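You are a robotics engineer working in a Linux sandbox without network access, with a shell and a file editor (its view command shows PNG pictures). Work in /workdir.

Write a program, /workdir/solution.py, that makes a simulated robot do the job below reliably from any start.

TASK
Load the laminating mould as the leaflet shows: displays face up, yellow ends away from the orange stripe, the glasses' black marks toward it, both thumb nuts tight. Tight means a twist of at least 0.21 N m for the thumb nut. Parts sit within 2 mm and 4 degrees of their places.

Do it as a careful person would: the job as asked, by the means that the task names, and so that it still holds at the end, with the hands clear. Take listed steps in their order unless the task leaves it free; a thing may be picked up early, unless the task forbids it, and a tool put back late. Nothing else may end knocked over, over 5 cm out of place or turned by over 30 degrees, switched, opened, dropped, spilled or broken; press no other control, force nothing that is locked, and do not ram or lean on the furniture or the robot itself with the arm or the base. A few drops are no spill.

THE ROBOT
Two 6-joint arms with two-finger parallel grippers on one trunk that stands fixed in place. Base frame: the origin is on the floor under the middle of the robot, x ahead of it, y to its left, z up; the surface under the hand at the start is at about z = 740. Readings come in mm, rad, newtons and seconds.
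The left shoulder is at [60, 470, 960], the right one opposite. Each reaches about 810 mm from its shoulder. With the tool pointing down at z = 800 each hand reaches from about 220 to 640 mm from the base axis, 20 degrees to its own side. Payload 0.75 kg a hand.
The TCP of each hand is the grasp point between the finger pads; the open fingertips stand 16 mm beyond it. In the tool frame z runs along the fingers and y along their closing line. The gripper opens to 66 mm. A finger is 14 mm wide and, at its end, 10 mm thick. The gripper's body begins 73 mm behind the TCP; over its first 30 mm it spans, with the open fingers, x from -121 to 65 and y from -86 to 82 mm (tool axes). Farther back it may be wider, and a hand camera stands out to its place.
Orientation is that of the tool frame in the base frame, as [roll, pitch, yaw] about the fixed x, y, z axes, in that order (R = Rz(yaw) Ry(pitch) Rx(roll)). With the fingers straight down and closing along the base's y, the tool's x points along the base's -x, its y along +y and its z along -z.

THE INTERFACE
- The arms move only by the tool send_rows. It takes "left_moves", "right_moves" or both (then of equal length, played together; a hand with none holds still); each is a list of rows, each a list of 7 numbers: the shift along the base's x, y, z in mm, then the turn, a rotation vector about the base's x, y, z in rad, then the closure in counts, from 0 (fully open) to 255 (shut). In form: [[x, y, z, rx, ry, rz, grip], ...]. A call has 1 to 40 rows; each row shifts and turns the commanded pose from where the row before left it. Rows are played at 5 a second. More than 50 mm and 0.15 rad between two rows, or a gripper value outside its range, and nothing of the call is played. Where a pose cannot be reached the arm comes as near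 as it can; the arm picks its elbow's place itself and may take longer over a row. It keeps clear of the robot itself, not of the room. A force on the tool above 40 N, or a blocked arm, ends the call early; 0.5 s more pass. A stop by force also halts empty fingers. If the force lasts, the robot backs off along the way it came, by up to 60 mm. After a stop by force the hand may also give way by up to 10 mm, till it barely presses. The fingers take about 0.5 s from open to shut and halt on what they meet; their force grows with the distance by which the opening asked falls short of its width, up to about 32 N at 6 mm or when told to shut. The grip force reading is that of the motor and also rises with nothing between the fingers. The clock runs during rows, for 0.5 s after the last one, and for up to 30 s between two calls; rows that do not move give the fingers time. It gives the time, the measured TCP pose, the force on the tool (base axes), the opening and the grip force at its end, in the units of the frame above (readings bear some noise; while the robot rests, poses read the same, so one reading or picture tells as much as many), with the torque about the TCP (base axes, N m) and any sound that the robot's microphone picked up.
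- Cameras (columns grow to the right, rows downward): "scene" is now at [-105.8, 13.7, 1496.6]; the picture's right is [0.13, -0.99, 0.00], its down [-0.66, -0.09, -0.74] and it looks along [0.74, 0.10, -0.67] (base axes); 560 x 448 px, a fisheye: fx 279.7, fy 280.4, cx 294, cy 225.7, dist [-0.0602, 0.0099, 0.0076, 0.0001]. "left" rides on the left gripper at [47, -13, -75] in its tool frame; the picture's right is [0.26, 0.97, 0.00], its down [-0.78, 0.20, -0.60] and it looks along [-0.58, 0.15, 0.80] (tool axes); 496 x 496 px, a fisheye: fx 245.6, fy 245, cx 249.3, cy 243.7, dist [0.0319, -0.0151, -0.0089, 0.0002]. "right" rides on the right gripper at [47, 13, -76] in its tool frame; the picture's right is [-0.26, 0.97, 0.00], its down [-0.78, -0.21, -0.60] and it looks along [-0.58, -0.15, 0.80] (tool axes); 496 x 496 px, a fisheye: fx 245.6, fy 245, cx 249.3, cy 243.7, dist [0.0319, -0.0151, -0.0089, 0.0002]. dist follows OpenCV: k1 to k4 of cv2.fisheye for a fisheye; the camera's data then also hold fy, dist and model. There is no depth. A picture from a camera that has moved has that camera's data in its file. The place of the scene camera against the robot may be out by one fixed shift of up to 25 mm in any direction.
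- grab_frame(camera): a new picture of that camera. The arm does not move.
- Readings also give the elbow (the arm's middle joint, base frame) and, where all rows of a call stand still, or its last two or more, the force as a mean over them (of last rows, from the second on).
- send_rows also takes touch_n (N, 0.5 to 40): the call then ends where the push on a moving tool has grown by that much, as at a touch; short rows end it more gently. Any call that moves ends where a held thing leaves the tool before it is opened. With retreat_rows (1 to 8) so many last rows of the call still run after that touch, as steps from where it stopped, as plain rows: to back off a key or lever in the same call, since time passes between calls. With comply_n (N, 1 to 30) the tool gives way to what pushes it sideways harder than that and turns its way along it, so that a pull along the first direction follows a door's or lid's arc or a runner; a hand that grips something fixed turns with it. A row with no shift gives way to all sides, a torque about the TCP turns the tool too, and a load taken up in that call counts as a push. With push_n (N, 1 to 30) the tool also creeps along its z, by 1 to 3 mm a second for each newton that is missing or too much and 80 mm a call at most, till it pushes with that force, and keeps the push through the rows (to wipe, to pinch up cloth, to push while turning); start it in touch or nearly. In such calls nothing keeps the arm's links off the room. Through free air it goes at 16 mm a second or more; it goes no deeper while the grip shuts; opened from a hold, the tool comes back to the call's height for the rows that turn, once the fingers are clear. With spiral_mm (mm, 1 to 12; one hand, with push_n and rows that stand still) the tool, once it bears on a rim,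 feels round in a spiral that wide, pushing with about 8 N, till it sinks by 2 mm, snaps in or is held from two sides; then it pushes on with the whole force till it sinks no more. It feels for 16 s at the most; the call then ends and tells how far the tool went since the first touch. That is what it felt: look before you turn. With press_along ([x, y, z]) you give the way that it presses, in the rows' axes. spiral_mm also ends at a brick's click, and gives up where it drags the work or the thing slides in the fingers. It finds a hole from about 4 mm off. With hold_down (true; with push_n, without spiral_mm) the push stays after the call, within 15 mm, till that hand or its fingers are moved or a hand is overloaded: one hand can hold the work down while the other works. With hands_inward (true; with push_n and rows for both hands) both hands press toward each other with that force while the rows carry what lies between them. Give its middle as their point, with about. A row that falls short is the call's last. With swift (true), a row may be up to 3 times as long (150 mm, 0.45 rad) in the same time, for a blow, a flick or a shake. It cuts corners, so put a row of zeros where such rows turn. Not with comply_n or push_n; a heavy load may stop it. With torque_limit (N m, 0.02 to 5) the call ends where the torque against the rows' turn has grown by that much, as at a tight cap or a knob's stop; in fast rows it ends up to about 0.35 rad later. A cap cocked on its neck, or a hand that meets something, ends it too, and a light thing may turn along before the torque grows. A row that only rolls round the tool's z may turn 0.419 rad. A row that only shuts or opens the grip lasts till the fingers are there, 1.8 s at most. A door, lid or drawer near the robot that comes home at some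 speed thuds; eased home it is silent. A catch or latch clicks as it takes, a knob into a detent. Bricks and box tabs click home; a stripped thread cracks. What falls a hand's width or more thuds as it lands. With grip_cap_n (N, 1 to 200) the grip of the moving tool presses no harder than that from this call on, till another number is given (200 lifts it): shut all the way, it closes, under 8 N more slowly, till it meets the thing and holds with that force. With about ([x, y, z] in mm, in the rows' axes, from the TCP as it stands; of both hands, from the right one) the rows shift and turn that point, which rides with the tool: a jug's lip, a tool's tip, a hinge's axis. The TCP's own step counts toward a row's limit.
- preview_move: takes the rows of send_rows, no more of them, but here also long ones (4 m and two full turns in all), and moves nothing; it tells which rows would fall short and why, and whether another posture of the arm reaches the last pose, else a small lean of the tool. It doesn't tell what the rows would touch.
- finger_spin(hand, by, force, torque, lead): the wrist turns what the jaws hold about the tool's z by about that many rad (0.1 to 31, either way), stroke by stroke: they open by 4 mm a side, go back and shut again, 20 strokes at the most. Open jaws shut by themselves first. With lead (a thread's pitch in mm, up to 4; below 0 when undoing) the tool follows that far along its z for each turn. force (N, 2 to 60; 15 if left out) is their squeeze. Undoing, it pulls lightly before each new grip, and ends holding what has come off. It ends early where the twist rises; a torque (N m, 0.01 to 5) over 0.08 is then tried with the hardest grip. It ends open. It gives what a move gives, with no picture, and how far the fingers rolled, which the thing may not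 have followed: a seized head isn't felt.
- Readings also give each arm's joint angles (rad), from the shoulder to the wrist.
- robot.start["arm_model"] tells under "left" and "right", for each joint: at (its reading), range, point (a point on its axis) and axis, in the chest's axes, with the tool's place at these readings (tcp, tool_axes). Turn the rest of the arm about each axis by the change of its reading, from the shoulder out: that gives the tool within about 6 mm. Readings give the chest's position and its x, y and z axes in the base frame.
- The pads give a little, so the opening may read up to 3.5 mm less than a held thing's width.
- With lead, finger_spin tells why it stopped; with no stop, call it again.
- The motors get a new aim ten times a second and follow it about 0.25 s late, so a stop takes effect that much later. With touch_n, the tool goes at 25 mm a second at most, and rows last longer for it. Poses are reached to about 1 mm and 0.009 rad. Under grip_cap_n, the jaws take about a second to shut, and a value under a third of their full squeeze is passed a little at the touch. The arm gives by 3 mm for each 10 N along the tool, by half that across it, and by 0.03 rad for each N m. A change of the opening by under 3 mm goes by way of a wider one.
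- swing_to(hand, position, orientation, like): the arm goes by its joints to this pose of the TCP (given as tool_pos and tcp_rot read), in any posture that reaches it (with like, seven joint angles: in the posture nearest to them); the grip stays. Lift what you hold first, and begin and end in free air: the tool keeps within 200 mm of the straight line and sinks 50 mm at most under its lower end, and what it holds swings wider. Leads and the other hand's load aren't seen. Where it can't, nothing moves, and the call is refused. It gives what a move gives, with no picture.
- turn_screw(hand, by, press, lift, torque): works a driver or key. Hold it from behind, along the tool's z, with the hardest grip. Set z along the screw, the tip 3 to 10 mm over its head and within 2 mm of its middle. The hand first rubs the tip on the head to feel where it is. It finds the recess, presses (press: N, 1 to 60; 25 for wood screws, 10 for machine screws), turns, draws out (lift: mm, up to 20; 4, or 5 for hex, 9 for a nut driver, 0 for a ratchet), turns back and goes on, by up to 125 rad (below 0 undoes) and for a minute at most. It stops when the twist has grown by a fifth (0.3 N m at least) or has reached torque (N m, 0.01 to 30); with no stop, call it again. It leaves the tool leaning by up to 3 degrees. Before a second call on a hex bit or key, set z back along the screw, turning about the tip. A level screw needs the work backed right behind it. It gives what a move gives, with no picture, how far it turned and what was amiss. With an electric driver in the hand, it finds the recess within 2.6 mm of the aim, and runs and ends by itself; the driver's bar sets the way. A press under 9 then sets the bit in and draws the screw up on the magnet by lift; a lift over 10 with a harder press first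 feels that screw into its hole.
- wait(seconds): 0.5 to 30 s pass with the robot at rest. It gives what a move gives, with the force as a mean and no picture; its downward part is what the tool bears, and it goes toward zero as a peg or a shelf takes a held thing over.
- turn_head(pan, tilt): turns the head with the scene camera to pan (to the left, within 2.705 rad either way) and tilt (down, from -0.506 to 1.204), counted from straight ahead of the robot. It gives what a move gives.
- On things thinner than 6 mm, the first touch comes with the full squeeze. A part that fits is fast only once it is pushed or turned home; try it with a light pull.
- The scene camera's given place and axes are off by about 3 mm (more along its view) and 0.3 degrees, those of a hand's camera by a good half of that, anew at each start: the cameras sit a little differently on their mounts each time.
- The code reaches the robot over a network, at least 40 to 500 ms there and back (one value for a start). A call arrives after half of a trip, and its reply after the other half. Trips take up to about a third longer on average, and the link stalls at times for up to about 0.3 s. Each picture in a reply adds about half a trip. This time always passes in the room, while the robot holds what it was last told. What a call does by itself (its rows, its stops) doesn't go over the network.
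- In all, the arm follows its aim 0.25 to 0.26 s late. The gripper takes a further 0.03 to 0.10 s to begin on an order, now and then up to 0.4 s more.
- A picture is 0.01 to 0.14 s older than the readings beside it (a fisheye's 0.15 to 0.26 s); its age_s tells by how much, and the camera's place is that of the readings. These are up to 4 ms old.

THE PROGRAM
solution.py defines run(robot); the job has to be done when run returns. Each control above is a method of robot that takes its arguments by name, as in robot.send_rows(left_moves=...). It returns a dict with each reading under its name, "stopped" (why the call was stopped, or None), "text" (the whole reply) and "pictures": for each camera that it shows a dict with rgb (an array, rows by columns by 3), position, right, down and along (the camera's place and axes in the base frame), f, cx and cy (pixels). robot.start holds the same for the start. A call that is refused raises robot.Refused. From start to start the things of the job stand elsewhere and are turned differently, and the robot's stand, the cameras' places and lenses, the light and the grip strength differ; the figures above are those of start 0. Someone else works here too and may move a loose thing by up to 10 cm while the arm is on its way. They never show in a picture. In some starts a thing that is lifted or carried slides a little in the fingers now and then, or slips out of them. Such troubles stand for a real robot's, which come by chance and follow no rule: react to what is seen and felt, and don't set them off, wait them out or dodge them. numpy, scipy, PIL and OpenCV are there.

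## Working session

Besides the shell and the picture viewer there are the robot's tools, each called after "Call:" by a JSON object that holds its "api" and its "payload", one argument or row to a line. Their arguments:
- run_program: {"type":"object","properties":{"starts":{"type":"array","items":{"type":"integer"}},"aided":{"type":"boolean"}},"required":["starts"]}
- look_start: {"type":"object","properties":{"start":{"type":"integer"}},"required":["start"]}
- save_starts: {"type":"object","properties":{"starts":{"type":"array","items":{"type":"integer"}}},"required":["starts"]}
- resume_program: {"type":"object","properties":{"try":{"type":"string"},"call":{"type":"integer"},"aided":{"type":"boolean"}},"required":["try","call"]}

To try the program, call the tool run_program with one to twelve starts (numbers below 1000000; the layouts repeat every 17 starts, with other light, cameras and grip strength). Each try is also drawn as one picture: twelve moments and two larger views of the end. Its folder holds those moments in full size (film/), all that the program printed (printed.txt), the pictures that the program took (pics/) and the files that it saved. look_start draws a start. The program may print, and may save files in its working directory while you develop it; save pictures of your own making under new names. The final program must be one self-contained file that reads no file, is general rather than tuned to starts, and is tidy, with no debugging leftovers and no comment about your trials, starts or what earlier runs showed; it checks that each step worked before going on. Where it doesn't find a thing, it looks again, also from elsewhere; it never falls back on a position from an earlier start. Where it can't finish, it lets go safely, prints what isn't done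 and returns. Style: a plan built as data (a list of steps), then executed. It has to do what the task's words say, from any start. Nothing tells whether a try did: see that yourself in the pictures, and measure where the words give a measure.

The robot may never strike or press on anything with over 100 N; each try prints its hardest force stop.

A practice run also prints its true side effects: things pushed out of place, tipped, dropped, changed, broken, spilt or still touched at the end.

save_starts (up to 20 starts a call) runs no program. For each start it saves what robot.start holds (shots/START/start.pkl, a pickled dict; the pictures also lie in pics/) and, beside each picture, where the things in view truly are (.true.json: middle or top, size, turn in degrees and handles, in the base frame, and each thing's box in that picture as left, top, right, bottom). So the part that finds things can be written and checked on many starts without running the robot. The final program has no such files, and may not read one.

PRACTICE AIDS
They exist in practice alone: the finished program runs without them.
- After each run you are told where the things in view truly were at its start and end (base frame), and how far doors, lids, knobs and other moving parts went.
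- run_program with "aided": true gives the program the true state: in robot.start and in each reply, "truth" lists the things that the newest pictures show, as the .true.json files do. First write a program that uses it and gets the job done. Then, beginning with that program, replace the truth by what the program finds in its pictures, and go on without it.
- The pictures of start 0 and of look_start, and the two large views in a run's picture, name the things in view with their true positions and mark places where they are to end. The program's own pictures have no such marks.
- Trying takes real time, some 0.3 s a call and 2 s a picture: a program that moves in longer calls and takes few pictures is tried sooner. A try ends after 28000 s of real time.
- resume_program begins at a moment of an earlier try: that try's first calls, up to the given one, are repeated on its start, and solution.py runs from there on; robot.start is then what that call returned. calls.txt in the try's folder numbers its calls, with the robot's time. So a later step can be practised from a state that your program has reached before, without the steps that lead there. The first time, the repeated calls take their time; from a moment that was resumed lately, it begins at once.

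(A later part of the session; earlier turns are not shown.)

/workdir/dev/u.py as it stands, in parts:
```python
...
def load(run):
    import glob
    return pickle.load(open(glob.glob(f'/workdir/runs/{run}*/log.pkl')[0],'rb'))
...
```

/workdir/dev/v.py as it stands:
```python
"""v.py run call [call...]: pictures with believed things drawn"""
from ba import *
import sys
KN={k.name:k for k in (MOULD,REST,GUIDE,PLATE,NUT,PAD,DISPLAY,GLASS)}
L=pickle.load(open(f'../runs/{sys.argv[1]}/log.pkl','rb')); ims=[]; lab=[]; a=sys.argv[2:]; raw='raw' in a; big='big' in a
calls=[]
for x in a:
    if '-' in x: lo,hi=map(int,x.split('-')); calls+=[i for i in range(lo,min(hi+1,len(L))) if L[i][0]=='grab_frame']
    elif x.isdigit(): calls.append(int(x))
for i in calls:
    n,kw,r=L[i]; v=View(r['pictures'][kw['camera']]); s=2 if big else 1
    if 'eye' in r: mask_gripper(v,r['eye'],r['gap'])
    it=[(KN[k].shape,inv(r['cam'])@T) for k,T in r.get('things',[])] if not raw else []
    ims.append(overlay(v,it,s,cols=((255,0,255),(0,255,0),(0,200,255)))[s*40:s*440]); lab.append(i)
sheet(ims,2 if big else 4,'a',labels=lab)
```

Call:
{"api": "run_program", "payload": {
  "starts": [1,5,11],
  "aided": true
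}}

```text
start 1: the program ran to its end; ended at 553 s after 207 calls; force stops 0; side effects: none; picture: runs/014_start1/film.png
truly, at the start (base frame, mm): laminating mould middle [376.0, 135.0, 766.0], turned -90.0 degrees; end guide middle [367.0, -129.0, 751.0], turned 163.0 degrees; end guide middle [309.0, -55.0, 751.0], turned -164.0 degrees; end guide middle [606.0, -86.0, 751.0], turned -44.0 degrees; end guide middle [524.0, -125.0, 751.0], turned -67.0 degrees; silicone pad middle [537.0, 432.0, 753.0], turned 161.0 degrees; silicone pad middle [587.0, 86.0, 752.0], turned 63.0 degrees; bare display middle [661.0, 383.0, 741.0], turned -176.0 degrees; bare display middle [533.0, 211.0, 754.0], turned -27.0 degrees; cover glass middle [634.0, 354.0, 749.0], turned -68.0 degrees; cover glass middle [551.0, 183.0, 752.0], turned 81.0 degrees; press plate middle [381.0, 405.0, 759.0], turned -82.0 degrees; thumb nut middle [627.0, -163.0, 748.0], turned 90.0 degrees; thumb nut middle [431.0, -72.0, 748.0], turned -176.0 degrees; sheet rest middle [563.0, 250.0, 745.0], turned -90.0 degrees; battery cell middle [345.0, -305.0, 743.0], turned -84.0 degrees
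truly, at the end (base frame, mm): laminating mould middle [368.0, 140.0, 766.0], turned -94.0 degrees; end guide middle [367.0, -129.0, 751.0], turned 163.0 degrees; end guide middle [309.0, -55.0, 751.0], turned -164.0 degrees; end guide middle [606.0, -86.0, 751.0], turned -44.0 degrees; end guide middle [524.0, -125.0, 751.0], turned -67.0 degrees; silicone pad middle [537.0, 432.0, 753.0], turned 161.0 degrees; silicone pad middle [587.0, 86.0, 752.0], turned 63.0 degrees; bare display middle [661.0, 383.0, 741.0], turned -176.0 degrees; bare display middle [533.0, 211.0, 754.0], turned -27.0 degrees; cover glass middle [634.0, 354.0, 749.0], turned -68.0 degrees; cover glass middle [551.0, 183.0, 752.0], turned 81.0 degrees; press plate middle [369.0, 139.0, 783.0], turned 86.0 degrees; thumb nut middle [627.0, -163.0, 748.0], turned 90.0 degrees; thumb nut middle [361.0, 36.0, 795.0], turned 122.0 degrees; battery cell middle [345.0, -370.0, 743.0], turned -90.0 degrees; earpiece middle [425.0, -370.0, 743.0], turned -96.0 degrees
Stopped: a thumb nut is not to be found. Not done: tighten a thumb nut on each stud

start 5: the program ran to its end; ended at 696 s after 192 calls; force stops 0; side effects: none; picture: runs/014_start5/film.png
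truly, at the start (base frame, mm): laminating mould middle [374.0, -105.0, 766.0], turned -99.0 degrees; end guide middle [332.0, -345.0, 751.0], turned -169.0 degrees; end guide middle [322.0, -416.0, 751.0], turned -3.0 degrees; end guide middle [465.0, -419.0, 751.0], turned 93.0 degrees; end guide middle [492.0, -323.0, 751.0], turned 149.0 degrees; silicone pad middle [595.0, 248.0, 752.0], turned -83.0 degrees; silicone pad middle [605.0, 161.0, 752.0], turned -95.0 degrees; bare display middle [605.0, -216.0, 752.0], turned 79.0 degrees; bare display middle [562.0, -97.0, 754.0], turned -178.0 degrees; cover glass middle [625.0, -155.0, 755.0], turned 35.0 degrees; cover glass middle [627.0, -115.0, 752.0], turned 55.0 degrees; press plate middle [423.0, 167.0, 759.0], turned -94.0 degrees; thumb nut middle [316.0, -285.0, 748.0], turned 136.0 degrees; thumb nut middle [620.0, -320.0, 748.0], turned -135.0 degrees; battery cell middle [345.0, -505.0, 743.0], turned -84.0 degrees; main board middle [435.0, -505.0, 743.0], turned -90.0 degrees
truly, at the end (base frame, mm): laminating mould middle [371.0, -107.0, 766.0], turned -101.0 degrees; end guide middle [332.0, -345.0, 751.0], turned -169.0 degrees; end guide middle [322.0, -416.0, 751.0], turned -3.0 degrees; end guide middle [465.0, -419.0, 751.0], turned 93.0 degrees; end guide middle [492.0, -323.0, 751.0], turned 149.0 degrees; silicone pad middle [595.0, 248.0, 752.0], turned -83.0 degrees; silicone pad middle [605.0, 161.0, 752.0], turned -95.0 degrees; bare display middle [605.0, -216.0, 752.0], turned 79.0 degrees; bare display middle [562.0, -97.0, 754.0], turned -178.0 degrees; cover glass middle [625.0, -155.0, 755.0], turned 35.0 degrees; cover glass middle [627.0, -115.0, 752.0], turned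 55.0 degrees; press plate middle [371.0, -106.0, 783.0], turned -101.0 degrees; thumb nut middle [351.0, -209.0, 789.0], turned -42.0 degrees; thumb nut middle [620.0, -320.0, 748.0], turned -135.0 degrees; battery cell middle [345.0, -570.0, 743.0], turned -90.0 degrees; battery cell middle [345.0, -505.0, 743.0], turned -84.0 degrees
Stopped: a thumb nut is not to be found. Not done: tighten a thumb nut on each stud

start 11: the program ran to its end; ended at 410 s after 162 calls; force stops 0; side effects: none; picture: runs/014_start11/film.png
truly, at the start (base frame, mm): laminating mould middle [366.0, 38.0, 766.0], turned -90.0 degrees; end guide middle [628.0, -338.0, 751.0], turned -59.0 degrees; end guide middle [492.0, -167.0, 751.0], turned 108.0 degrees; end guide middle [398.0, -281.0, 751.0], turned 117.0 degrees; end guide middle [301.0, -269.0, 751.0], turned -1.0 degrees; silicone pad middle [648.0, 418.0, 748.0], turned -92.0 degrees; silicone pad middle [618.0, 283.0, 752.0], turned 101.0 degrees; bare display middle [580.0, -46.0, 752.0], turned -4.0 degrees; bare display middle [515.0, 151.0, 752.0], turned -174.0 degrees; cover glass middle [646.0, 224.0, 750.0], turned 92.0 degrees; cover glass middle [610.0, 36.0, 751.0], turned 97.0 degrees; press plate middle [395.0, 299.0, 759.0], turned -88.0 degrees; thumb nut middle [683.0, -178.0, 748.0], turned -105.0 degrees; thumb nut middle [329.0, -162.0, 748.0], turned -158.0 degrees; sheet rest middle [563.0, 150.0, 745.0], turned -90.0 degrees; battery cell middle [345.0, -405.0, 743.0], turned -84.0 degrees
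truly, at the end (base frame, mm): laminating mould middle [367.0, 38.0, 766.0], turned -90.0 degrees; end guide middle [628.0, -338.0, 751.0], turned -59.0 degrees; end guide middle [492.0, -167.0, 751.0], turned 108.0 degrees; end guide middle [398.0, -281.0, 751.0], turned 117.0 degrees; end guide middle [301.0, -269.0, 751.0], turned -1.0 degrees; silicone pad middle [648.0, 418.0, 748.0], turned -92.0 degrees; silicone pad middle [618.0, 283.0, 752.0], turned 101.0 degrees; bare display middle [580.0, -46.0, 752.0], turned -4.0 degrees; bare display middle [515.0, 151.0, 752.0], turned -174.0 degrees; cover glass middle [646.0, 224.0, 750.0], turned 92.0 degrees; cover glass middle [610.0, 36.0, 751.0], turned 97.0 degrees; press plate middle [336.0, 26.0, 794.0], turned -67.0 degrees; thumb nut middle [683.0, -178.0, 748.0], turned -105.0 degrees; thumb nut middle [329.0, -162.0, 748.0], turned -158.0 degrees; battery cell middle [345.0, -470.0, 743.0], turned -90.0 degrees; earpiece middle [425.0, -470.0, 743.0], turned -96.0 degrees
Stopped: a press plate is not to be found. Not done: set the press plate over the studs; tighten a thumb nut on each stud
```

```bash
cd /workdir && cat > dev/n.sh <<'E'
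#!/bin/bash
# n.sh run from to [all]
awk -F'[][]' -v a=${2:-67} -v b=${3:-99999} '$2>=a && $2<=b' /workdir/runs/$1/notes.txt | if [ -z "$4" ]; then grep -v "best \|stack \|  fit .*\] $\|  lay"; else grep -v "best \|stack "; fi | cut -c1-${W:-260}
E
chmod +x dev/n.sh; dev/n.sh 014_start1 88 150; echo; dev/n.sh 014_start11 67 110 all
```

```text
[90] settled 1.52
[91] down [-1.15  1.95 -0.64 -0.08 -0.01  0.19] [0.3, -0.6, -0.8]
[92] closed 19.90 26.20 [-1.81  1.23 -0.93 -0.05 -0.06  0.25]
[94] in hand 19.90 [ 0.11  1.37 -2.1   0.12  0.1   0.14] 0.00
[94] MOVE pla(342,474,32.2)LH 0.0/0.2 p0,-1,19 =(378,135,24)
[100] settled 0.88
[104] settled 0.48
[106] lowered [ 0.41  0.51  0.14  0.19 -0.19  0.02] [-0.6, 0.0, -2.0]
[110] seated? [ 0.55  0.31 -1.85  0.23 -0.05 -0.01]
[110] MOVE nut(433,-72,-0.0)R 0.0/0.5 p0,0,6 =(378,31,53)
[113] MOVE nut(433,-72,-0.1)R* 0.0/0.5 p0,0,6 =(378,31,53)
[119] settled 0.97
[120] down [ 1.63 -0.64  1.34  0.2   0.38  0.08] [-0.6, -0.3, -1.6]
[121] closed 28.10 15.00 [ 0.52 -0.74  0.8   0.24  0.13  0.03]
[123] in hand 28.10 [ 0.8  -0.27  0.05 -0.62  0.59  0.7 ] 0.00
[123] MOVE nut(433,-72,21.7)RH 0.0/0.2 l-0.01 r0.01 p0,0,5 =(378,31,53)
[128] settled 1.14
[132] settled 1.87
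[134] lowered [ 0.39 -1.33 -0.68 -0.39  0.01 -0.39] [0.3, 0.9, 0.0]
[135] on stud [105.07   0.24  47.13] [-0.2, 0.0, 4.2] [-1.    1.06  0.66 -0.01  1.39 -0.54]
[136] on stud [104.86   0.78  47.69] [-0.81 -0.78 22.57]
[137] !! finger_spin it turns too hard, or the strokes slip, at about 0.13 N m []
[137]  , 0.0, 0.616, 0.017, 1.414, 2.611]
[142] seated? [-1.58 -0.15 -8.19  0.61  2.98  0.28]
[142] TROUBLE the thumb nut is not seated
[142] MOVE nut(376,30,45.4)L 0.0/0.0 p0,0,6 =(378,31,53)
[145] MOVE nut(377,30,46.2)L* 0.0/0.0 p0,0,6 =(378,31,53)

[69]   fit press plate share 0.94 sup 1128 cost 4.95 [ 0.3   0.91 -1.1   0.07 -0.28 -0.07] 
[72] settled 0.49
[73] down [-0.29 -0.17 -0.42  0.01  0.05 -0.06] [-0.9, 0.3, -0.8]
[74] closed 19.70 30.80 [-0.09 -0.18 -0.61 -0.21  0.06 -0.07]
[76]   fit press plate share 0.89 sup 926 cost 0.34 [ 0.32 -0.05 -1.18 -0.43  0.02 -0.06] 
[76] in hand 19.70 [ 0.31 -0.02 -1.1  -0.43  0.02 -0.06] 0.00
[76] MOVE pla(393,299,31.6)LH 0.0/0.2 p0,0,18 =(366,37,24)
[78]   fit press plate share 0.86 sup 901 cost 0.07 [-0.15  0.01 -0.09 -0.05 -0.06 -0.01] 
[78]   fit mould share 0.54 sup 476 cost 1.81 [ 0.1   0.27  0.06  0.03  0.2  -0.04] 
[81] settled 1.58
[82]   fit press plate share 0.86 sup 899 cost 0.00 [-0.   -0.   -0.02 -0.02 -0.01  0.  ] 
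[82]   fit mould share 0.53 sup 472 cost 1.08 [ 0.17 -0.18 -0.45 -0.04  0.12  0.02] 
[85] settled 2.75
[87]   fit press plate share 0.86 sup 852 cost 0.12 [-0.13 -0.02  0.01  0.08  0.26  0.07] 
[87]   fit mould share 0.58 sup 588 cost 3.54 [0.27 1.01 0.57 0.18 0.03 0.05] 
[87] lowered [-1.   -1.01  2.2  -0.04  0.12  0.05] [0.4, -1.0, 4.4]
[91]   fit press plate share 0.93 sup 959 cost 3.62 [-1.34 -1.26  3.92 -0.09  0.19  0.14] 
[91]   fit mould share 0.62 sup 624 cost 13.30 [-0.27  0.2  -1.79  0.43  0.13  0.16] 
[91] seated? [-0.95 -1.41  4.1  -0.18  0.11  0.12]
[91] TROUBLE the press plate is not seated
[91] MOVE pla(365,38,28.2)L 0.0/0.0 p0,0,17 =(366,37,24)
[93]   fit press plate share 0.93 sup 937 cost 1.33 [-0.08  0.56  0.95  0.17  0.   -0.03] 
[93] MOVE pla(365,38,28.6)L* 0.0/0.0 p0,0,17 =(366,37,24)
[95]   fit press plate share 0.93 sup 1077 cost 1.01 [-0.43 -0.15  0.38  0.01  0.13  0.05] 
[99] settled 1.61
[100] down [ 0.85 -0.43 -0.71  0.01  0.04  0.08] [-1.0, 1.3, -0.2]
[101] closed 19.70 30.70 [ 0.73 -0.59 -0.71  0.05  0.01  0.08]
[103]   fit press plate share 0.89 sup 930 cost 0.16 [-0.29  0.42 -0.66  0.17  0.1   0.07] 
[103] in hand 19.70 [-0.29  0.4  -0.61  0.17  0.1   0.07] 0.00
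[103] MOVE pla(363,41,53.8)LH 0.0/0.0 p0,0,17 =(366,37,24)
[106] TROUBLE the press plate is not where it should be
[108]   fit mould share 0.39 sup 795 cost 1.79 [-0.77 -0.15  0.56  0.09  0.03 -0.1 ] BAD
[110]   fit mould share 0.35 sup 588 cost 2.72 [-1.25 -0.35 -0.32  0.01  0.22 -0.02] BAD
```

```bash
cd /workdir/dev && cat aid.py; cat > tr.py <<'E'
"""tr.py run lo hi name: truth in mould frame by call"""
import pickle,sys,numpy as np
np.set_printoptions(precision=1,suppress=True,linewidth=200)
L=pickle.load(open(f'../runs/{sys.argv[1]}/log.pkl','rb')); last=None
for i in range(int(sys.argv[2]),min(int(sys.argv[3])+1,len(L))):
    n,kw,r=L[i]
    tr=r.get('truth') or []
    s=[(t['name'].split()[-1],np.array(t['middle']),t.get('turned') or t.get('turn')) for t in tr if any(a in t['name'] for a in sys.argv[4:])]
    h=[k[:-6] for k in kw if k.endswith('_moves')] or [kw.get('hand')]
    x='' if not h[0] else ' gap %.1f F%s'%(r[h[0]+'_finger_gap'],r[h[0]+'_ft_force'])
    print(i,n[:6],x,r.get('stopped') or '',s if str(s)!=last and n=='grab_frame' else '')
    if n=='grab_frame': last=str(s)
E
python -c "
import pickle
L=pickle.load(open('../runs/014_start11/log.pkl','rb'))
print(L[91][2]['truth'][:2])
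L=pickle.load(open('../runs/014_start1/log.pkl','rb'))
print(L[137][2]['text']); print(L[137][2].keys())"; python v.py 014_start11 82 87 91 93 103 105 108 110
```

```text
KIND={'laminating mould':MOULD,'end guide':GUIDE,'silicone pad':PAD,'bare display':DISPLAY,'cover glass':GLASS,'press plate':PLATE,'thumb nut':NUT}
D6=np.array([1,1,1,57.3,57.3,57.3])
def true_pose(t):
    k=KIND.get(t['name'],REST); T=flat(*t['centre'],np.radians(t['yaw']))@shift(z=-t['size'][2]/2)
    if k not in SHEETS and abs(T[2,3]-740)<1.1: T[2,3]=740
    return T@flat(0,7,0,np.pi) if k is GUIDE else T
def P(x,y,z,yaw=0,pit=0,roll=0): return pose(rot([0,0,yaw])@rot([0,pit,0])@rot([roll,0,0])@DOWN,[x,y,z])
def setup(robot,rest=None):
    B=Bench(robot); B.boards=(740,0)
    for a in B.arms:
        a.sg=np.sign(a.linkage.shoulder[1]); a.home=a.solve(P(270,a.sg*600,1020,a.sg*0.5)); B.travel(a,a.home)
    tr=robot.grab_frame(camera='scene')['truth']
    for t in tr:
        if t['name'] in KIND or 'rest' in t['name']:
            k=KIND.get(t['name'],REST); tl=t['tilt']+0.1
            B.add(k,true_pose(t),spread([4,4,0.6 if k in SHEETS else 0.1],[tl*.7,tl*.7,2]))
    B.mould=B.things[0]
    return B
def near(B,kind,x,y): return min((t for t in B.things if t.kind is kind),key=lambda t:norm(t.T[:2,3]-[x,y]))
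def calibrate(B,a,n=5):
    seen=[]; pts=apply(B.mould.T,lattice((-110,-40,40,110),(-75,0,75),(15,)))
    for k in range(n):
        q=B.best_outlook(a,pts,*((260,330) if k==0 else (170,290)),seen); seen.append(q); B.travel(a,q); B.sight(a,a.picture(),B.mould)
    note(a.error[0]*1000,a.error[2]*1000)
def look(B,a,*things):
    v=a.picture(); tr=REC.log[-1][2].get('truth',[])
    fs=[B.sight(a,v,t) for t in things]
    REC.log[-1][2].update(cam=a.camera()[0],eye=a.eye,gap=a.gap,things=[(t.kind.name,t.T) for t in B.things])
    for t in things:
        c=[x for x in tr if KIND.get(x['name']) is t.kind]
        if c:
            x=min(c,key=lambda x:norm(true_pose(x)[:3,3]-t.T[:3,3])); note('   true',t.kind.name,x['centre'],x['yaw'],x['tilt'],x['foot_top_z'],'est',apply(t.T,t.shape.centre),np.degrees(yaw_of(t.T)),np.degrees(tilt_of(t.T)))
    return fs
def hold_of(y,z,spin,lean,x=0):
    """tool pose in thing frame; lowest fingertip point at height z; spin=0 closes along the thing's y"""
    R=rot([0,0,spin])@rot([0,lean,0])@DOWN
    tips=np.array([[-7,0,16.5],[7,0,16.5]])@R.T
    return pose(R,np.array([x,y,z])-(tips.mean(0) if abs(lean)<.1 else tips[tips[:,2].argmin()]))
def up(h): return shift(z=h)
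def pick(B,a,t,hold,width,gap=66,force=None,press=0,settled=None):
    if a.gap<64: a.jaws(66,3)
    B.travel(a,a.solve(up(50)@t.T@hold)); look(B,a,t)
    h=max(10,t.kind.height-apply(hold,[4,0,16])[2]+6)
    a.follow(a.line(up(h)@t.T@hold),15); look(B,a,t)
    if gap<64: a.jaws(gap,3)
    note('settled',a.settle(up(h)@t.T@hold))
    a.follow(a.line(up(-press)@t.T@hold),8,free=not press); note('down',between(t.T@hold,a.T)*D6,a.reply[a.hand+'_ft_force'])
    if force: a.jaws(0,6,grip_cap_n=force)
    else: a.jaws(max(0,width-8),5)
    note('closed',a.gap,a.reply[a.hand+'_grip_force'],between(t.T@hold,a.T)*D6)
    t.hand_to(a); a.load=t
    if settled is not None: t.local=t.local@hold@inv(settled); hold=settled
    t.loosen(2,2)
    a.follow(a.line(up(25)@a.T),8); note('lifted',a.gap,a.reply[a.hand+'_grip_force']); f=look(B,a,t)[0]; note('inhand',between(inv(hold),t.local)*D6)
    return f and f.share>0.5 and a.gap>width-5
def place(B,a,target,hover,opening,refs=(),press=0,carrier=None):
    t=a.load; l0=t.local
    want=lambda h: up(h)@target()@inv(t.local)
    B.travel(a,a.solve(want(hover+8))); t.loosen(0.5,0.5); look(B,a,*refs,t); note('slid',between(l0,t.local)*D6)
    a.follow(a.line(want(hover)),10); note('settled',a.settle(want(hover),0.6)); look(B,a,*refs,t); note('settled',a.settle(want(hover),0.6), between(target(),t.T)*D6)
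    a.follow(a.line(want(-press)),5,free=not press); note('down',between(target(),t.T)*D6,a.reply[a.hand+'_ft_force']); t.loosen(0.5,1); look(B,a,*refs,t); note('down2',between(target(),t.T)*D6)
    t.hand_to(carrier); a.load=None; t.loosen(1,1); a.jaws(opening,4); note('opened',a.gap)
    a.follow(a.line(up(45)@a.T),10); a.jaws(66,2); look(B,a,*refs,t); note('RESULT',between(target(),t.T)*D6)
def touch(B,a,x,y,z,spin,lean,gap):
    a.jaws(66,2); h=hold_of(y,z,spin,lean,x); B.travel(a,a.solve(up(8)@B.mould.T@h)); look(B,a,B.mould); a.jaws(gap,3)
    a.follow(a.line(up(-4)@B.mould.T@h),4,free=False); e=inv(B.mould.T)@a.T
    note('TOUCH',spin,lean,'gap',a.gap,'height off',e[2,3]-h[2,3],a.reply[a.hand+'_ft_force'])
    look(B,a,B.mould); note('TOUCH seen',(inv(B.mould.T)@a.T)[2,3]-h[2,3])
    a.follow(a.line(up(25)@a.T),8)
def bay(B,side,z): return lambda: B.mould.T@flat(side*BAY,0,z)
def best_spin(a,T,y,z,spins,lean=0,also=None):
    hs=[hold_of(y,z,s,l) for s in spins for l in np.atleast_1d(lean)]
    return max(hs,key=lambda h:min(0.1,*[a.linkage.room(a.solve(X@h)) for X in ([T] if also is None else [T,also])])+0.01*-h[2,2])
[{'name': 'laminating mould', 'centre': [366.0, 38.0, 766.0], 'size': [240.0, 170.0, 53.0], 'yaw': -90.0, 'tilt': 0, 'foot_top_z': [740.0, 793.0]}, {'name': 'end guide', 'centre': [628.0, -338.0, 751.0], 'size': [74.0, 28.0, 22.0], 'yaw': -59.0, 'tilt': 0, 'foot_top_z': [740.0, 762.0]}]
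time: 379.1
left_tool_pos: [266.8, 598.6, 1023.3]
left_tcp_rot: [3.137, -0.002, -2.639]
left_ft_force: [0.7, -0.3, 0.4]
left_mean force: [0.27, 0.17, 0.06]
left_moment: [0.03, 0.02, 0.0]
left_finger_gap: 66.1
left_grip_force: 0.1
left_joint angles: [-0.552, -0.372, 0.0, 2.072, -0.005, 1.443, -0.047]
left_elbow: [14.5, 443.6, 1262.0]
right_tool_pos: [375.5, 33.7, 804.3]
right_tcp_rot: [-3.136, -0.022, 1.532]
right_ft_force: [-4.1, -7.0, -0.2]
right_mean force: [-4.61, -6.77, -0.19]
right_moment: [0.06, 0.02, 0.07]
right_finger_gap: 65.2
right_grip_force: 0.0
right_joint angles: [1.005, 1.094, 0.0, 0.616, 0.017, 1.414, 2.611]
right_elbow: [214.9, -221.7, 1043.1]
chest position: [-0.9, -0.9, 959.5]
chest axes: [[1.0, 0.0, 0.0], [0.0, 1.0, 0.0], [0.0, 0.0, 1.0]]
head pan, tilt: [0.0, 0.799]
fingers rolled: 3.473
strokes: 5
stopped: it turns too hard, or the strokes slip, at about 0.13 N m
dict_keys(['stopped', 'text', 'time', 'left_tool_pos', 'left_tcp_rot', 'left_ft_force', 'left_mean force', 'left_moment', 'left_finger_gap', 'left_grip_force', 'left_joint angles', 'left_elbow', 'right_tool_pos', 'right_tcp_rot', 'right_ft_force', 'right_mean force', 'right_moment', 'right_finger_gap', 'right_grip_force', 'right_joint angles', 'right_elbow', 'chest position', 'chest axes', 'head pan, tilt', 'fingers rolled', 'strokes', 'truth', 'pictures'])Traceback (most recent call last):
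  File "/workdir/dev/v.py", line 11, in <module>
    n,kw,r=L[i]; v=View(r['pictures'][kw['camera']]); s=2 if big else 1
                                      ~~^^^^^^^^^^
KeyError: 'camera'
```

View /workdir/pics/a.png

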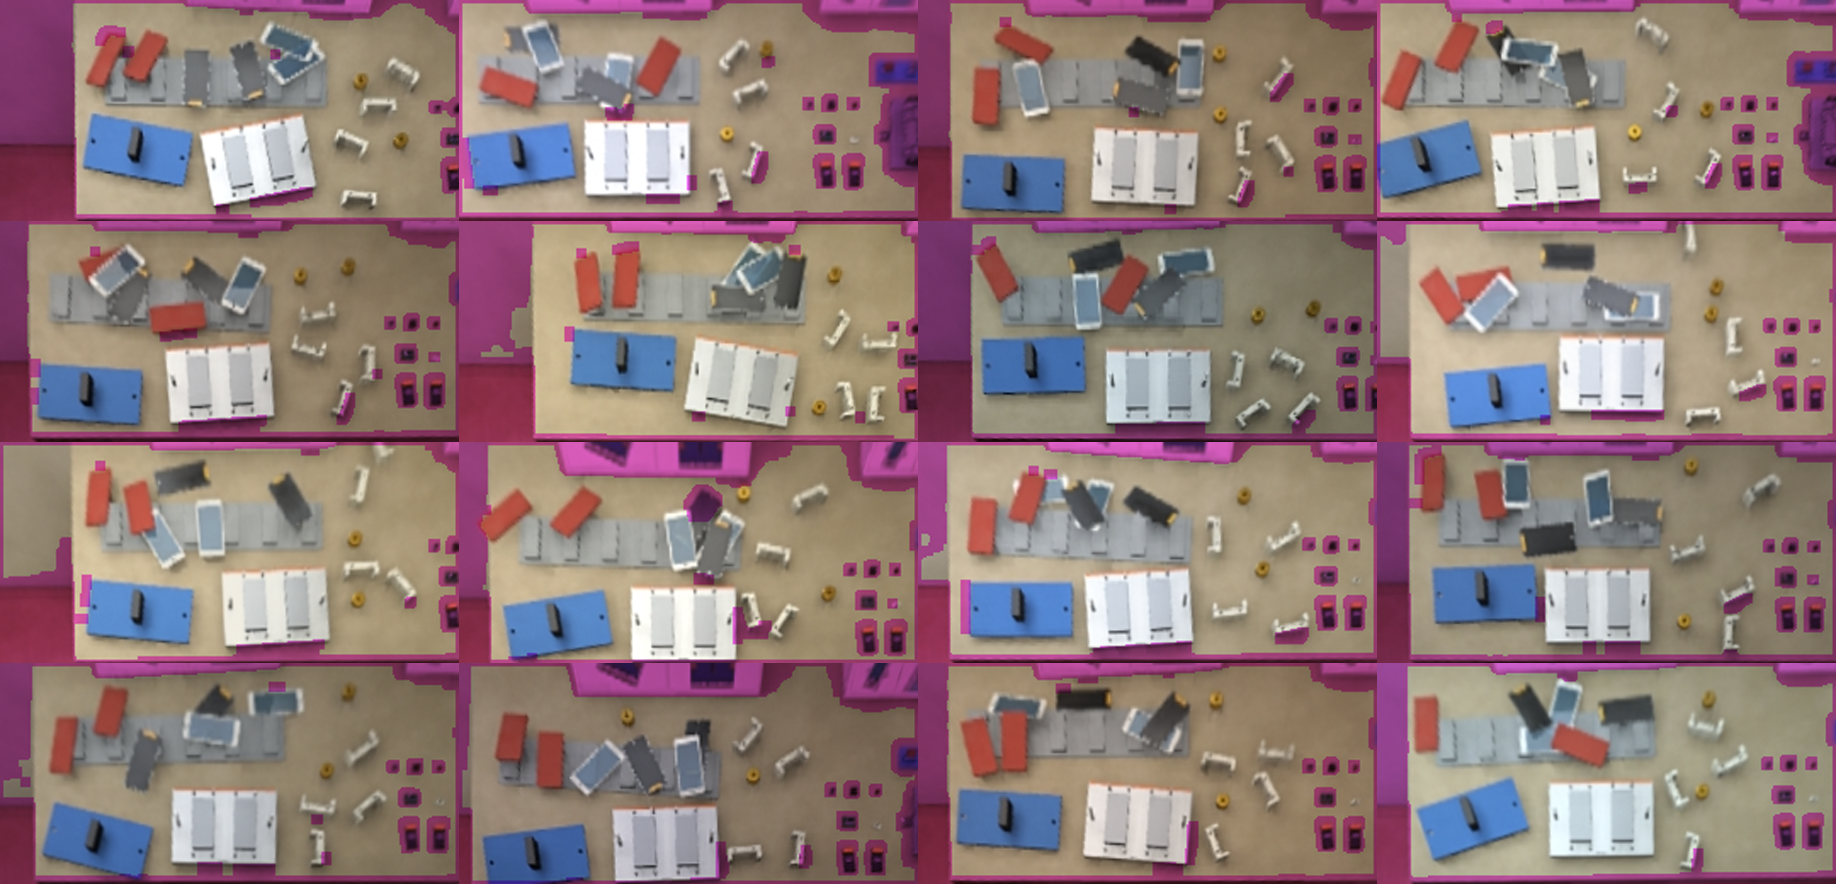

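```bash
cd /workdir/dev && sed -i "s/    elif x.isdigit(): calls.append(int(x))/    elif x.isdigit() and L[int(x)][0]=='grab_frame': calls.append(int(x))/" v.py && sed -i "s/np.array(t\['middle'\]),t.get('turned') or t.get('turn'))/t['centre'],t['yaw'],t['tilt'],t['foot_top_z'][0])/" tr.py && python tr.py 014_start11 80 108 plate mould | cut -c1-200; python v.py 014_start11 82-110
```

```text
80 send_r  gap 19.7 F[-2.7, 2.2, -4.7]  
81 send_r  gap 19.7 F[0.8, -1.0, -4.7]  
82 grab_f   [('mould', [366.0, 38.0, 766.0], -90.0, 0, 740.0), ('plate', [367.0, 40.0, 810.0], 90.0, 0, 791.0)]
83 send_r  gap 19.7 F[0.6, -0.3, -5.2]  
84 send_r  gap 19.7 F[0.8, -4.4, -3.3]  
85 send_r  gap 19.7 F[2.3, -4.9, -5.0]  
86 send_r  gap 19.7 F[0.4, -1.0, 4.4]  
87 grab_f   [('mould', [366.0, 38.0, 766.0], -90.0, 0, 740.0), ('plate', [365.0, 39.0, 790.0], 90.0, 0, 771.0)]
88 send_r  gap 33.5 F[0.2, -1.4, 1.3]  
89 send_r  gap 33.5 F[0.2, -0.2, -1.0]  
90 send_r  gap 65.6 F[0.5, 0.0, -1.7]  
91 grab_f   
92 send_r  gap 65.6 F[-3.9, 4.3, 0.1]  
93 grab_f   
94 send_r  gap 65.6 F[0.1, -1.3, -0.6]  
95 grab_f   
96 send_r  gap 39.6 F[-0.3, 1.9, -0.5]  
97 send_r  gap 39.6 F[-2.3, 2.3, 0.0]  
98 send_r  gap 39.6 F[0.5, -0.4, -0.9]  
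99 send_r  gap 39.6 F[0.6, -1.7, -0.1]  
100 send_r  gap 39.6 F[-1.0, 1.3, -0.2]  
101 send_r  gap 19.7 F[-1.9, 1.5, -0.8]  
102 send_r  gap 19.7 F[1.8, -1.8, -6.1]  
103 grab_f   [('mould', [366.0, 38.0, 766.0], -90.0, 0, 740.0), ('plate', [363.0, 42.0, 807.0], 90.0, 3, 785.0)]
104 send_r  gap 25.2 F[-5.3, -3.9, -3.1]  
105 send_r  gap 65.7 F[1.6, -3.6, -1.5]  
106 send_r  gap 65.7 F[0.8, -1.0, 0.0]  
107 send_r  gap 65.7 F[2.6, -3.5, -0.5]  
108 grab_f   [('mould', [367.0, 38.0, 766.0], -90.0, 0, 740.0), ('plate', [336.0, 26.0, 794.0], -67.0, 8, 758.0)]
```

View /workdir/pics/a.png

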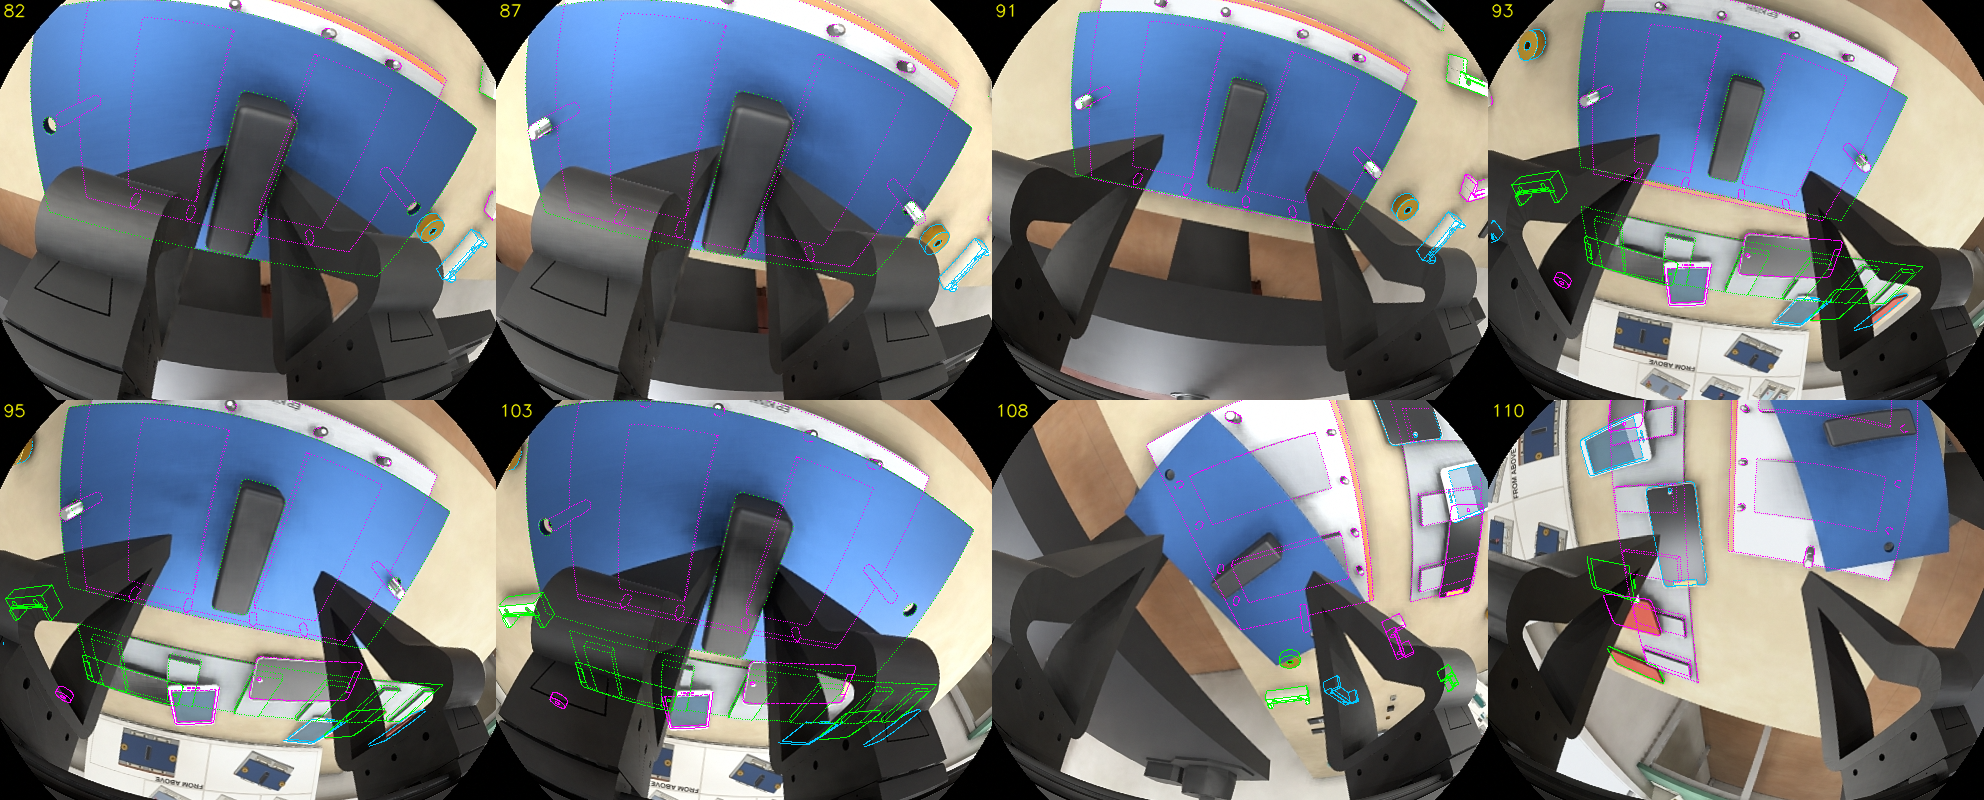

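```bash
cd /workdir/dev && cat replay.py | head -30; python tr.py 014_start1 126 143 nut mould | cut -c1-250; ./n.sh 014_start5 120 175 | grep -v MOVE; python v.py 014_start1 129-142
```

```text
"""usage: from replay import *; S=load_solution(path); S['_run'](Replay(run))"""
import pickle,glob,numpy as np
class End(BaseException): pass
class Replay:
    Refused=type('Refused',(Exception,),{})
    def __init__(s,run,stop=None,strict=True):
        s.full=pickle.load(open(f'/workdir/runs/{run}/log.pkl','rb')); s.start=s.full[0][2]; s.log=s.full[:1]; s.stop=stop or len(s.full); s.strict=strict
    def __getattr__(s,name):
        def call(**kw):
            n=len(s.log)
            if n>=s.stop: raise End()
            e=s.full[n]
            if s.strict and (e[0]!=name or set(kw)!=set(e[1])): print('diverged at',n,name,list(kw),e[0],list(e[1])); raise End()
            s.log.append(e); return e[2]
        return call
def fmt(a): return ' '.join(np.array2string(x,precision=2,suppress_small=True,max_line_width=200) if isinstance(x,np.ndarray) else '%.2f'%x if isinstance(x,float) else str(x) for x in a)
def program(run,path=None,stop=None,quiet=True):
    src=open(path or f'/workdir/runs/{run}/solution.py').read().split('\nimport pickle as _pickle')[0]
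    import types,sys
    M=types.ModuleType('sol'); sys.modules['sol']=M; G=M.__dict__; exec(compile(src,'sol','exec'),G); R=Replay(run,stop); G['REC']=R
    G['note']=(lambda *a:None) if quiet else (lambda *a:print('[%d]'%(len(R.log)-1),fmt(a)))
    return G,R
126 send_r  gap 28.1 F[-0.6, -0.7, 0.1]  
127 send_r  gap 28.1 F[-1.9, -2.8, -1.1]  
128 send_r  gap 28.1 F[1.3, 1.7, 0.2]  
129 grab_f   [('mould', [376.0, 135.0, 766.0], -90.0, 0, 740.0), ('nut', [378.0, 32.0, 811.0], -180.0, 2, 803.0)]
130 send_r  gap 28.1 F[0.8, -0.1, -2.1]  
131 send_r  gap 28.1 F[3.6, 5.9, -0.7]  
132 send_r  gap 28.1 F[0.2, 1.5, -1.5]  
133 send_r  gap 28.1 F[0.3, 0.9, 0.0]  
134 grab_f   [('mould', [376.0, 135.0, 766.0], -90.0, 0, 740.0), ('nut', [377.0, 31.0, 802.0], -179.0, 2, 793.0)]
135 send_r  gap 27.6 F[-0.2, 0.0, 4.2]  
136 grab_f   [('mould', [376.0, 135.0, 766.0], -90.0, 0, 740.0), ('nut', [377.0, 31.0, 797.0], -176.0, 0, 789.0)]
137 finger  gap 65.2 F[-4.1, -7.0, -0.2] it turns too hard, or the strokes slip, at about 0.13 N m 
138 grab_f   [('mould', [376.0, 135.0, 766.0], -90.0, 0, 740.0), ('nut', [376.0, 31.0, 796.0], -89.0, 0, 788.0)]
139 send_r  gap 44.4 F[2.8, 4.1, 0.6]  
140 send_r  gap 44.4 F[2.4, 4.1, 1.9]  
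141 send_r  gap 65.5 F[-2.6, -2.6, 0.2]  
142 grab_f   [('mould', [376.0, 135.0, 766.0], -90.0, 0, 740.0), ('nut', [627.0, -163.0, 748.0], 90.0, 0, 740.0), ('nut', [376.0, 31.0, 796.0], -89.0, 0, 788.0)]
143 send_r  gap 65.5 F[-0.4, 1.7, 1.0]  
[120]  _gap: 66.0
[122]  _gap: 65.9
[124] !! finger_spin the twist at the wrist rose to the torque asked for []
[124]  0.445, 0.0, 1.923, -0.014, 0.749, 1.335]
[129]   fit thumb nut share 0.83 sup 248 cost 38.21 [  5.03   0.06 -13.73   1.71   0.58  -1.73] BAD
[129]   fit mould share 0.64 sup 206 cost 71.07 [ 1.67 -3.98 -2.38 -0.87 -0.31 -0.87] BAD
[129] seated? [  4.06   2.79 -14.7   10.52   3.34  -1.77]
[129] TROUBLE the thumb nut is not seated
[133]   fit thumb nut share 0.68 sup 243 cost 40.31 [ 0.06 -0.81  1.13 -3.21  0.61 -0.28] BAD
[135]   fit end guide share 0.75 sup 27 cost 0.14 [-0.21 -0.19 -0.03 -0.01  0.02  0.05] BAD
[141] settled 0.41
[142] down [-0.48 -0.    0.09 -0.   -0.04  0.06] [-0.8, -0.4, -1.4]
[143] closed 28.60 12.70 [ 0.49  0.21  0.11 -0.16  0.04 -0.06]
[144] !! send_rows stopped in row 6 (right hand): the held thing left the tool; the commanded pose is now the measured one []
[146] TROUBLE the thumb nut is not where it should be
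[148]   fit mould share 0.54 sup 330 cost 89.09 [ 2.23 -3.19 -0.69 -0.49  0.15 -1.45] BAD
[150]   fit mould share 0.48 sup 434 cost 85.10 [-0.73 -3.17  0.56 -0.36  0.55 -1.25] BAD
[153]   fit mould share 0.39 sup 237 cost 47.98 [ 1.29 -3.06  0.7  -0.51 -0.35 -0.86] BAD
[155]   fit mould share 0.63 sup 420 cost 79.68 [ 1.92 -2.55  0.88 -0.4  -0.23 -1.36] BAD
[157]   fit mould share 0.40 sup 97 cost 16.72 [-0.65 -2.97  0.91 -0.17 -0.18 -0.31] BAD
[159]   fit mould share 0.45 sup 362 cost 51.62 [-2.49 -4.21 -6.41  0.01 -0.08 -0.78] BAD
[161]   fit mould share 0.61 sup 463 cost 96.71 [ 3.11 -1.99  1.04 -0.15 -0.27 -1.46] BAD
[163]   fit mould share 0.30 sup 139 cost 7.42 [-0.59 -2.15 -0.08 -0.12  0.    0.26] BAD
[165]   fit mould share 0.38 sup 76 cost 6.37 [-2.94 -0.64  0.54 -0.09  0.15 -0.2 ] BAD
[167]   fit mould share 0.56 sup 193 cost 37.34 [ 0.93 -3.06 -0.54 -0.17 -0.21 -0.79] BAD
[169]   fit mould share 0.63 sup 476 cost 77.46 [ 1.88 -3.07  1.27 -0.54 -0.22 -1.34] BAD
[171]   fit mould share 0.58 sup 436 cost 54.97 [ 1.42 -0.05  3.87 -0.43 -0.59 -0.86] BAD
```

View /workdir/pics/a.png

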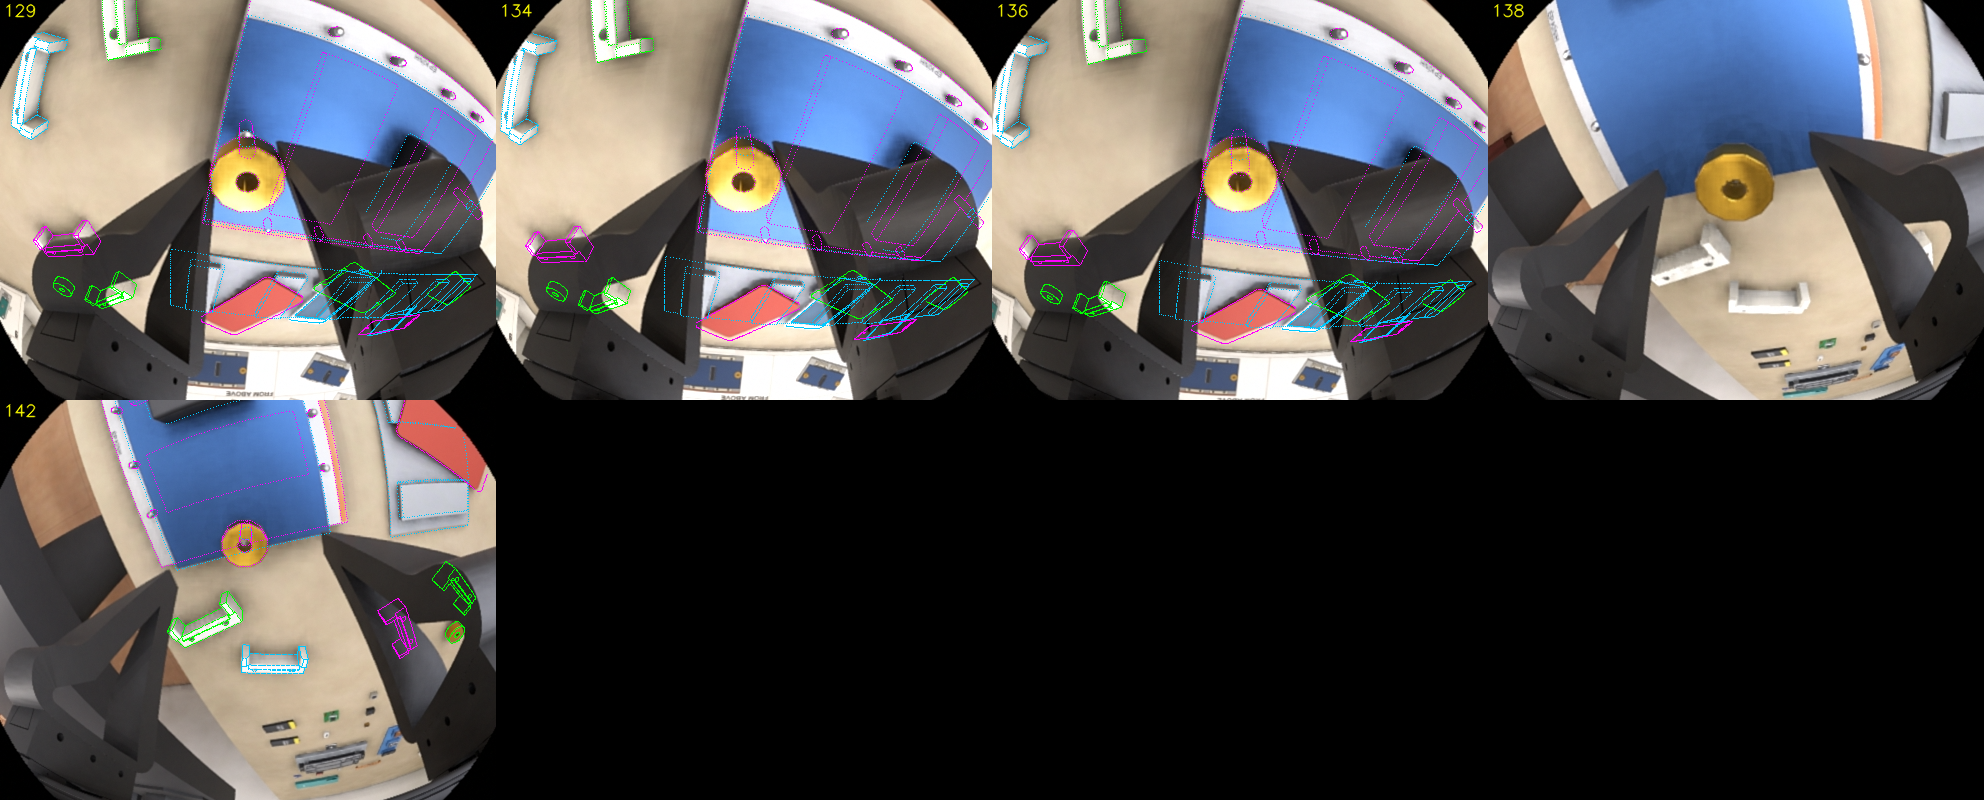

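```bash
cd /workdir/dev && python - <<'E'
import pickle
L=pickle.load(open('../runs/014_start5/log.pkl','rb'))
for i,(n,kw,r) in enumerate(L):
    if n=='finger_spin':
        h=kw['hand']; print(i,kw,r['stopped'],r['fingers rolled'],r['strokes'],r['time'],[ (x[2].get('time'),x[2].get(h+'_tool_pos'),x[2].get(h+'_ft_force'),x[2].get(h+'_moment'),x[2].get(h+'_joint angles')) for x in L[i-2:i+1] if 'time' in x[2]])
E
python tr.py 014_start5 112 129 nut mould | cut -c1-250;  ./n.sh 014_start5 100 124 | cut -c1-150 | grep -v "^\[12[02]\]  _"
```

```text
120 {'hand': 'right', 'by': 31, 'force': 15, 'torque': 0.3, 'lead': 1.25} None 13.439 5 364.9 [(286.0, [357.4, -200.6, 813.8], [-0.7, -1.8, 6.2], [-0.12, 0.11, -0.01], [0.738, 0.4, 0.0, 1.899, -0.005, 0.817, 1.859]), (364.9, [351.5, -208.4, 798.5], [1.4, 1.3, -1.7], [0.0, 0.08, 0.04], [0.733, 0.421, 0.0, 1.927, -0.003, 0.789, 2.854])]
122 {'hand': 'right', 'by': 31, 'force': 15, 'torque': 0.3, 'lead': 1.25} None 11.537 6 480.0 [(364.9, [351.5, -208.4, 798.5], [1.4, 1.3, -1.7], [0.0, 0.08, 0.04], [0.733, 0.421, 0.0, 1.927, -0.003, 0.789, 2.854]), (480.0, [353.0, -203.0, 796.6], [2.1, 2.3, 0.1], [-0.03, 0.02, 0.03], [0.737, 0.433, 0.0, 1.922, -0.005, 0.766, 1.862])]
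124 {'hand': 'right', 'by': 31, 'force': 15, 'torque': 0.3, 'lead': 1.25} the twist at the wrist rose to the torque asked for 12.584 6 549.3 [(480.0, [353.0, -203.0, 796.6], [2.1, 2.3, 0.1], [-0.03, 0.02, 0.03], [0.737, 0.433, 0.0, 1.922, -0.005, 0.766, 1.862]), (549.3, [356.6, -206.1, 791.1], [-0.6, -1.8, -0.9], [-0.01, 0.0, 0.0], [0.731, 0.445, 0.0, 1.923, -0.014, 0.749, 1.335])]
112 send_r  gap 27.6 F[0.4, 1.9, -0.8]  
113 send_r  gap 27.6 F[0.6, 0.0, -1.2]  
114 grab_f   [('mould', [374.0, -105.0, 766.0], -99.0, 0, 740.0), ('nut', [357.0, -206.0, 810.0], -41.0, 1, 802.0)]
115 send_r  gap 27.6 F[-0.7, -0.6, -0.5]  
116 send_r  gap 27.6 F[0.5, -0.3, 1.8]  
117 grab_f   [('mould', [374.0, -105.0, 766.0], -99.0, 0, 740.0), ('nut', [357.0, -206.0, 803.0], -40.0, 1, 795.0)]
118 send_r  gap 27.6 F[-0.7, -1.8, 6.2]  
119 grab_f   [('mould', [374.0, -105.0, 766.0], -99.0, 0, 740.0), ('nut', [357.0, -207.0, 800.0], -40.0, 1, 792.0)]
120 finger  gap 66.0 F[1.4, 1.3, -1.7]  
121 grab_f   [('mould', [372.0, -106.0, 766.0], -100.0, 0, 740.0), ('nut', [354.0, -208.0, 794.0], -91.0, 0, 786.0)]
122 finger  gap 65.9 F[2.1, 2.3, 0.1]  
123 grab_f   [('mould', [373.0, -106.0, 766.0], -100.0, 0, 740.0), ('nut', [354.0, -208.0, 792.0], -59.0, 0, 784.0)]
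124 finger  gap 66.0 F[-0.6, -1.8, -0.9] the twist at the wrist rose to the torque asked for 
125 grab_f   [('mould', [371.0, -106.0, 766.0], -101.0, 0, 740.0), ('nut', [352.0, -209.0, 789.0], -41.0, 0, 781.0), ('nut', [620.0, -320.0, 748.0], -135.0, 0, 740.0)]
126 send_r  gap 44.3 F[-1.3, -0.6, 0.1]  
127 send_r  gap 44.3 F[0.0, -0.6, -0.8]  
128 send_r  gap 65.9 F[0.4, -0.4, -0.7]  
129 grab_f   
[101] in hand 28.40 [ 0.78 -0.04 -0.53 -0.98 -2.5  -0.51] 0.00
[101] MOVE nut(310,-286,23.9)RH 0.0/0.1 l-0.02 r0.04 p0,0,6 =(352,-209,53)
[106] settled 1.23
[107] MOVE nut(353,-209,60.7)RH 0.0/0.0 r-0.04 p0,0,6 =(352,-209,53)
[113] settled 0.79
[115] settled 0.54
[117] lowered [-0.18 -0.03 -0.25  0.16  0.11 -0.46] [0.5, -0.3, 1.8]
[118] on stud [103.92   0.56  50.49] [-0.7, -1.8, 6.2] [-0.74  0.4   1.9   0.01  0.82 -1.86]
[119] on stud [104.03   0.37  50.39] [-0.02 -0.09 23.48]
strokes: 5 [112.14  -3.84  59.58] 66.00 [-0.73  0.42  1.93  0.    0.79 -2.85] 364.90
strokes: 6 [107.73  -1.85  55.92] 65.90 [-0.74  0.43  1.92  0.01  0.77 -1.86] 480.00
[124] !! finger_spin the twist at the wrist rose to the torque asked for []
[124]  0.445, 0.0, 1.923, -0.014, 0.749, 1.335]
stopped: the twist at the wrist rose to the torque asked for [109.17   1.48  51.02] 66.00 [-0.73  0.45  1.92  0.01  0.75 -1.33] 549.30
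```

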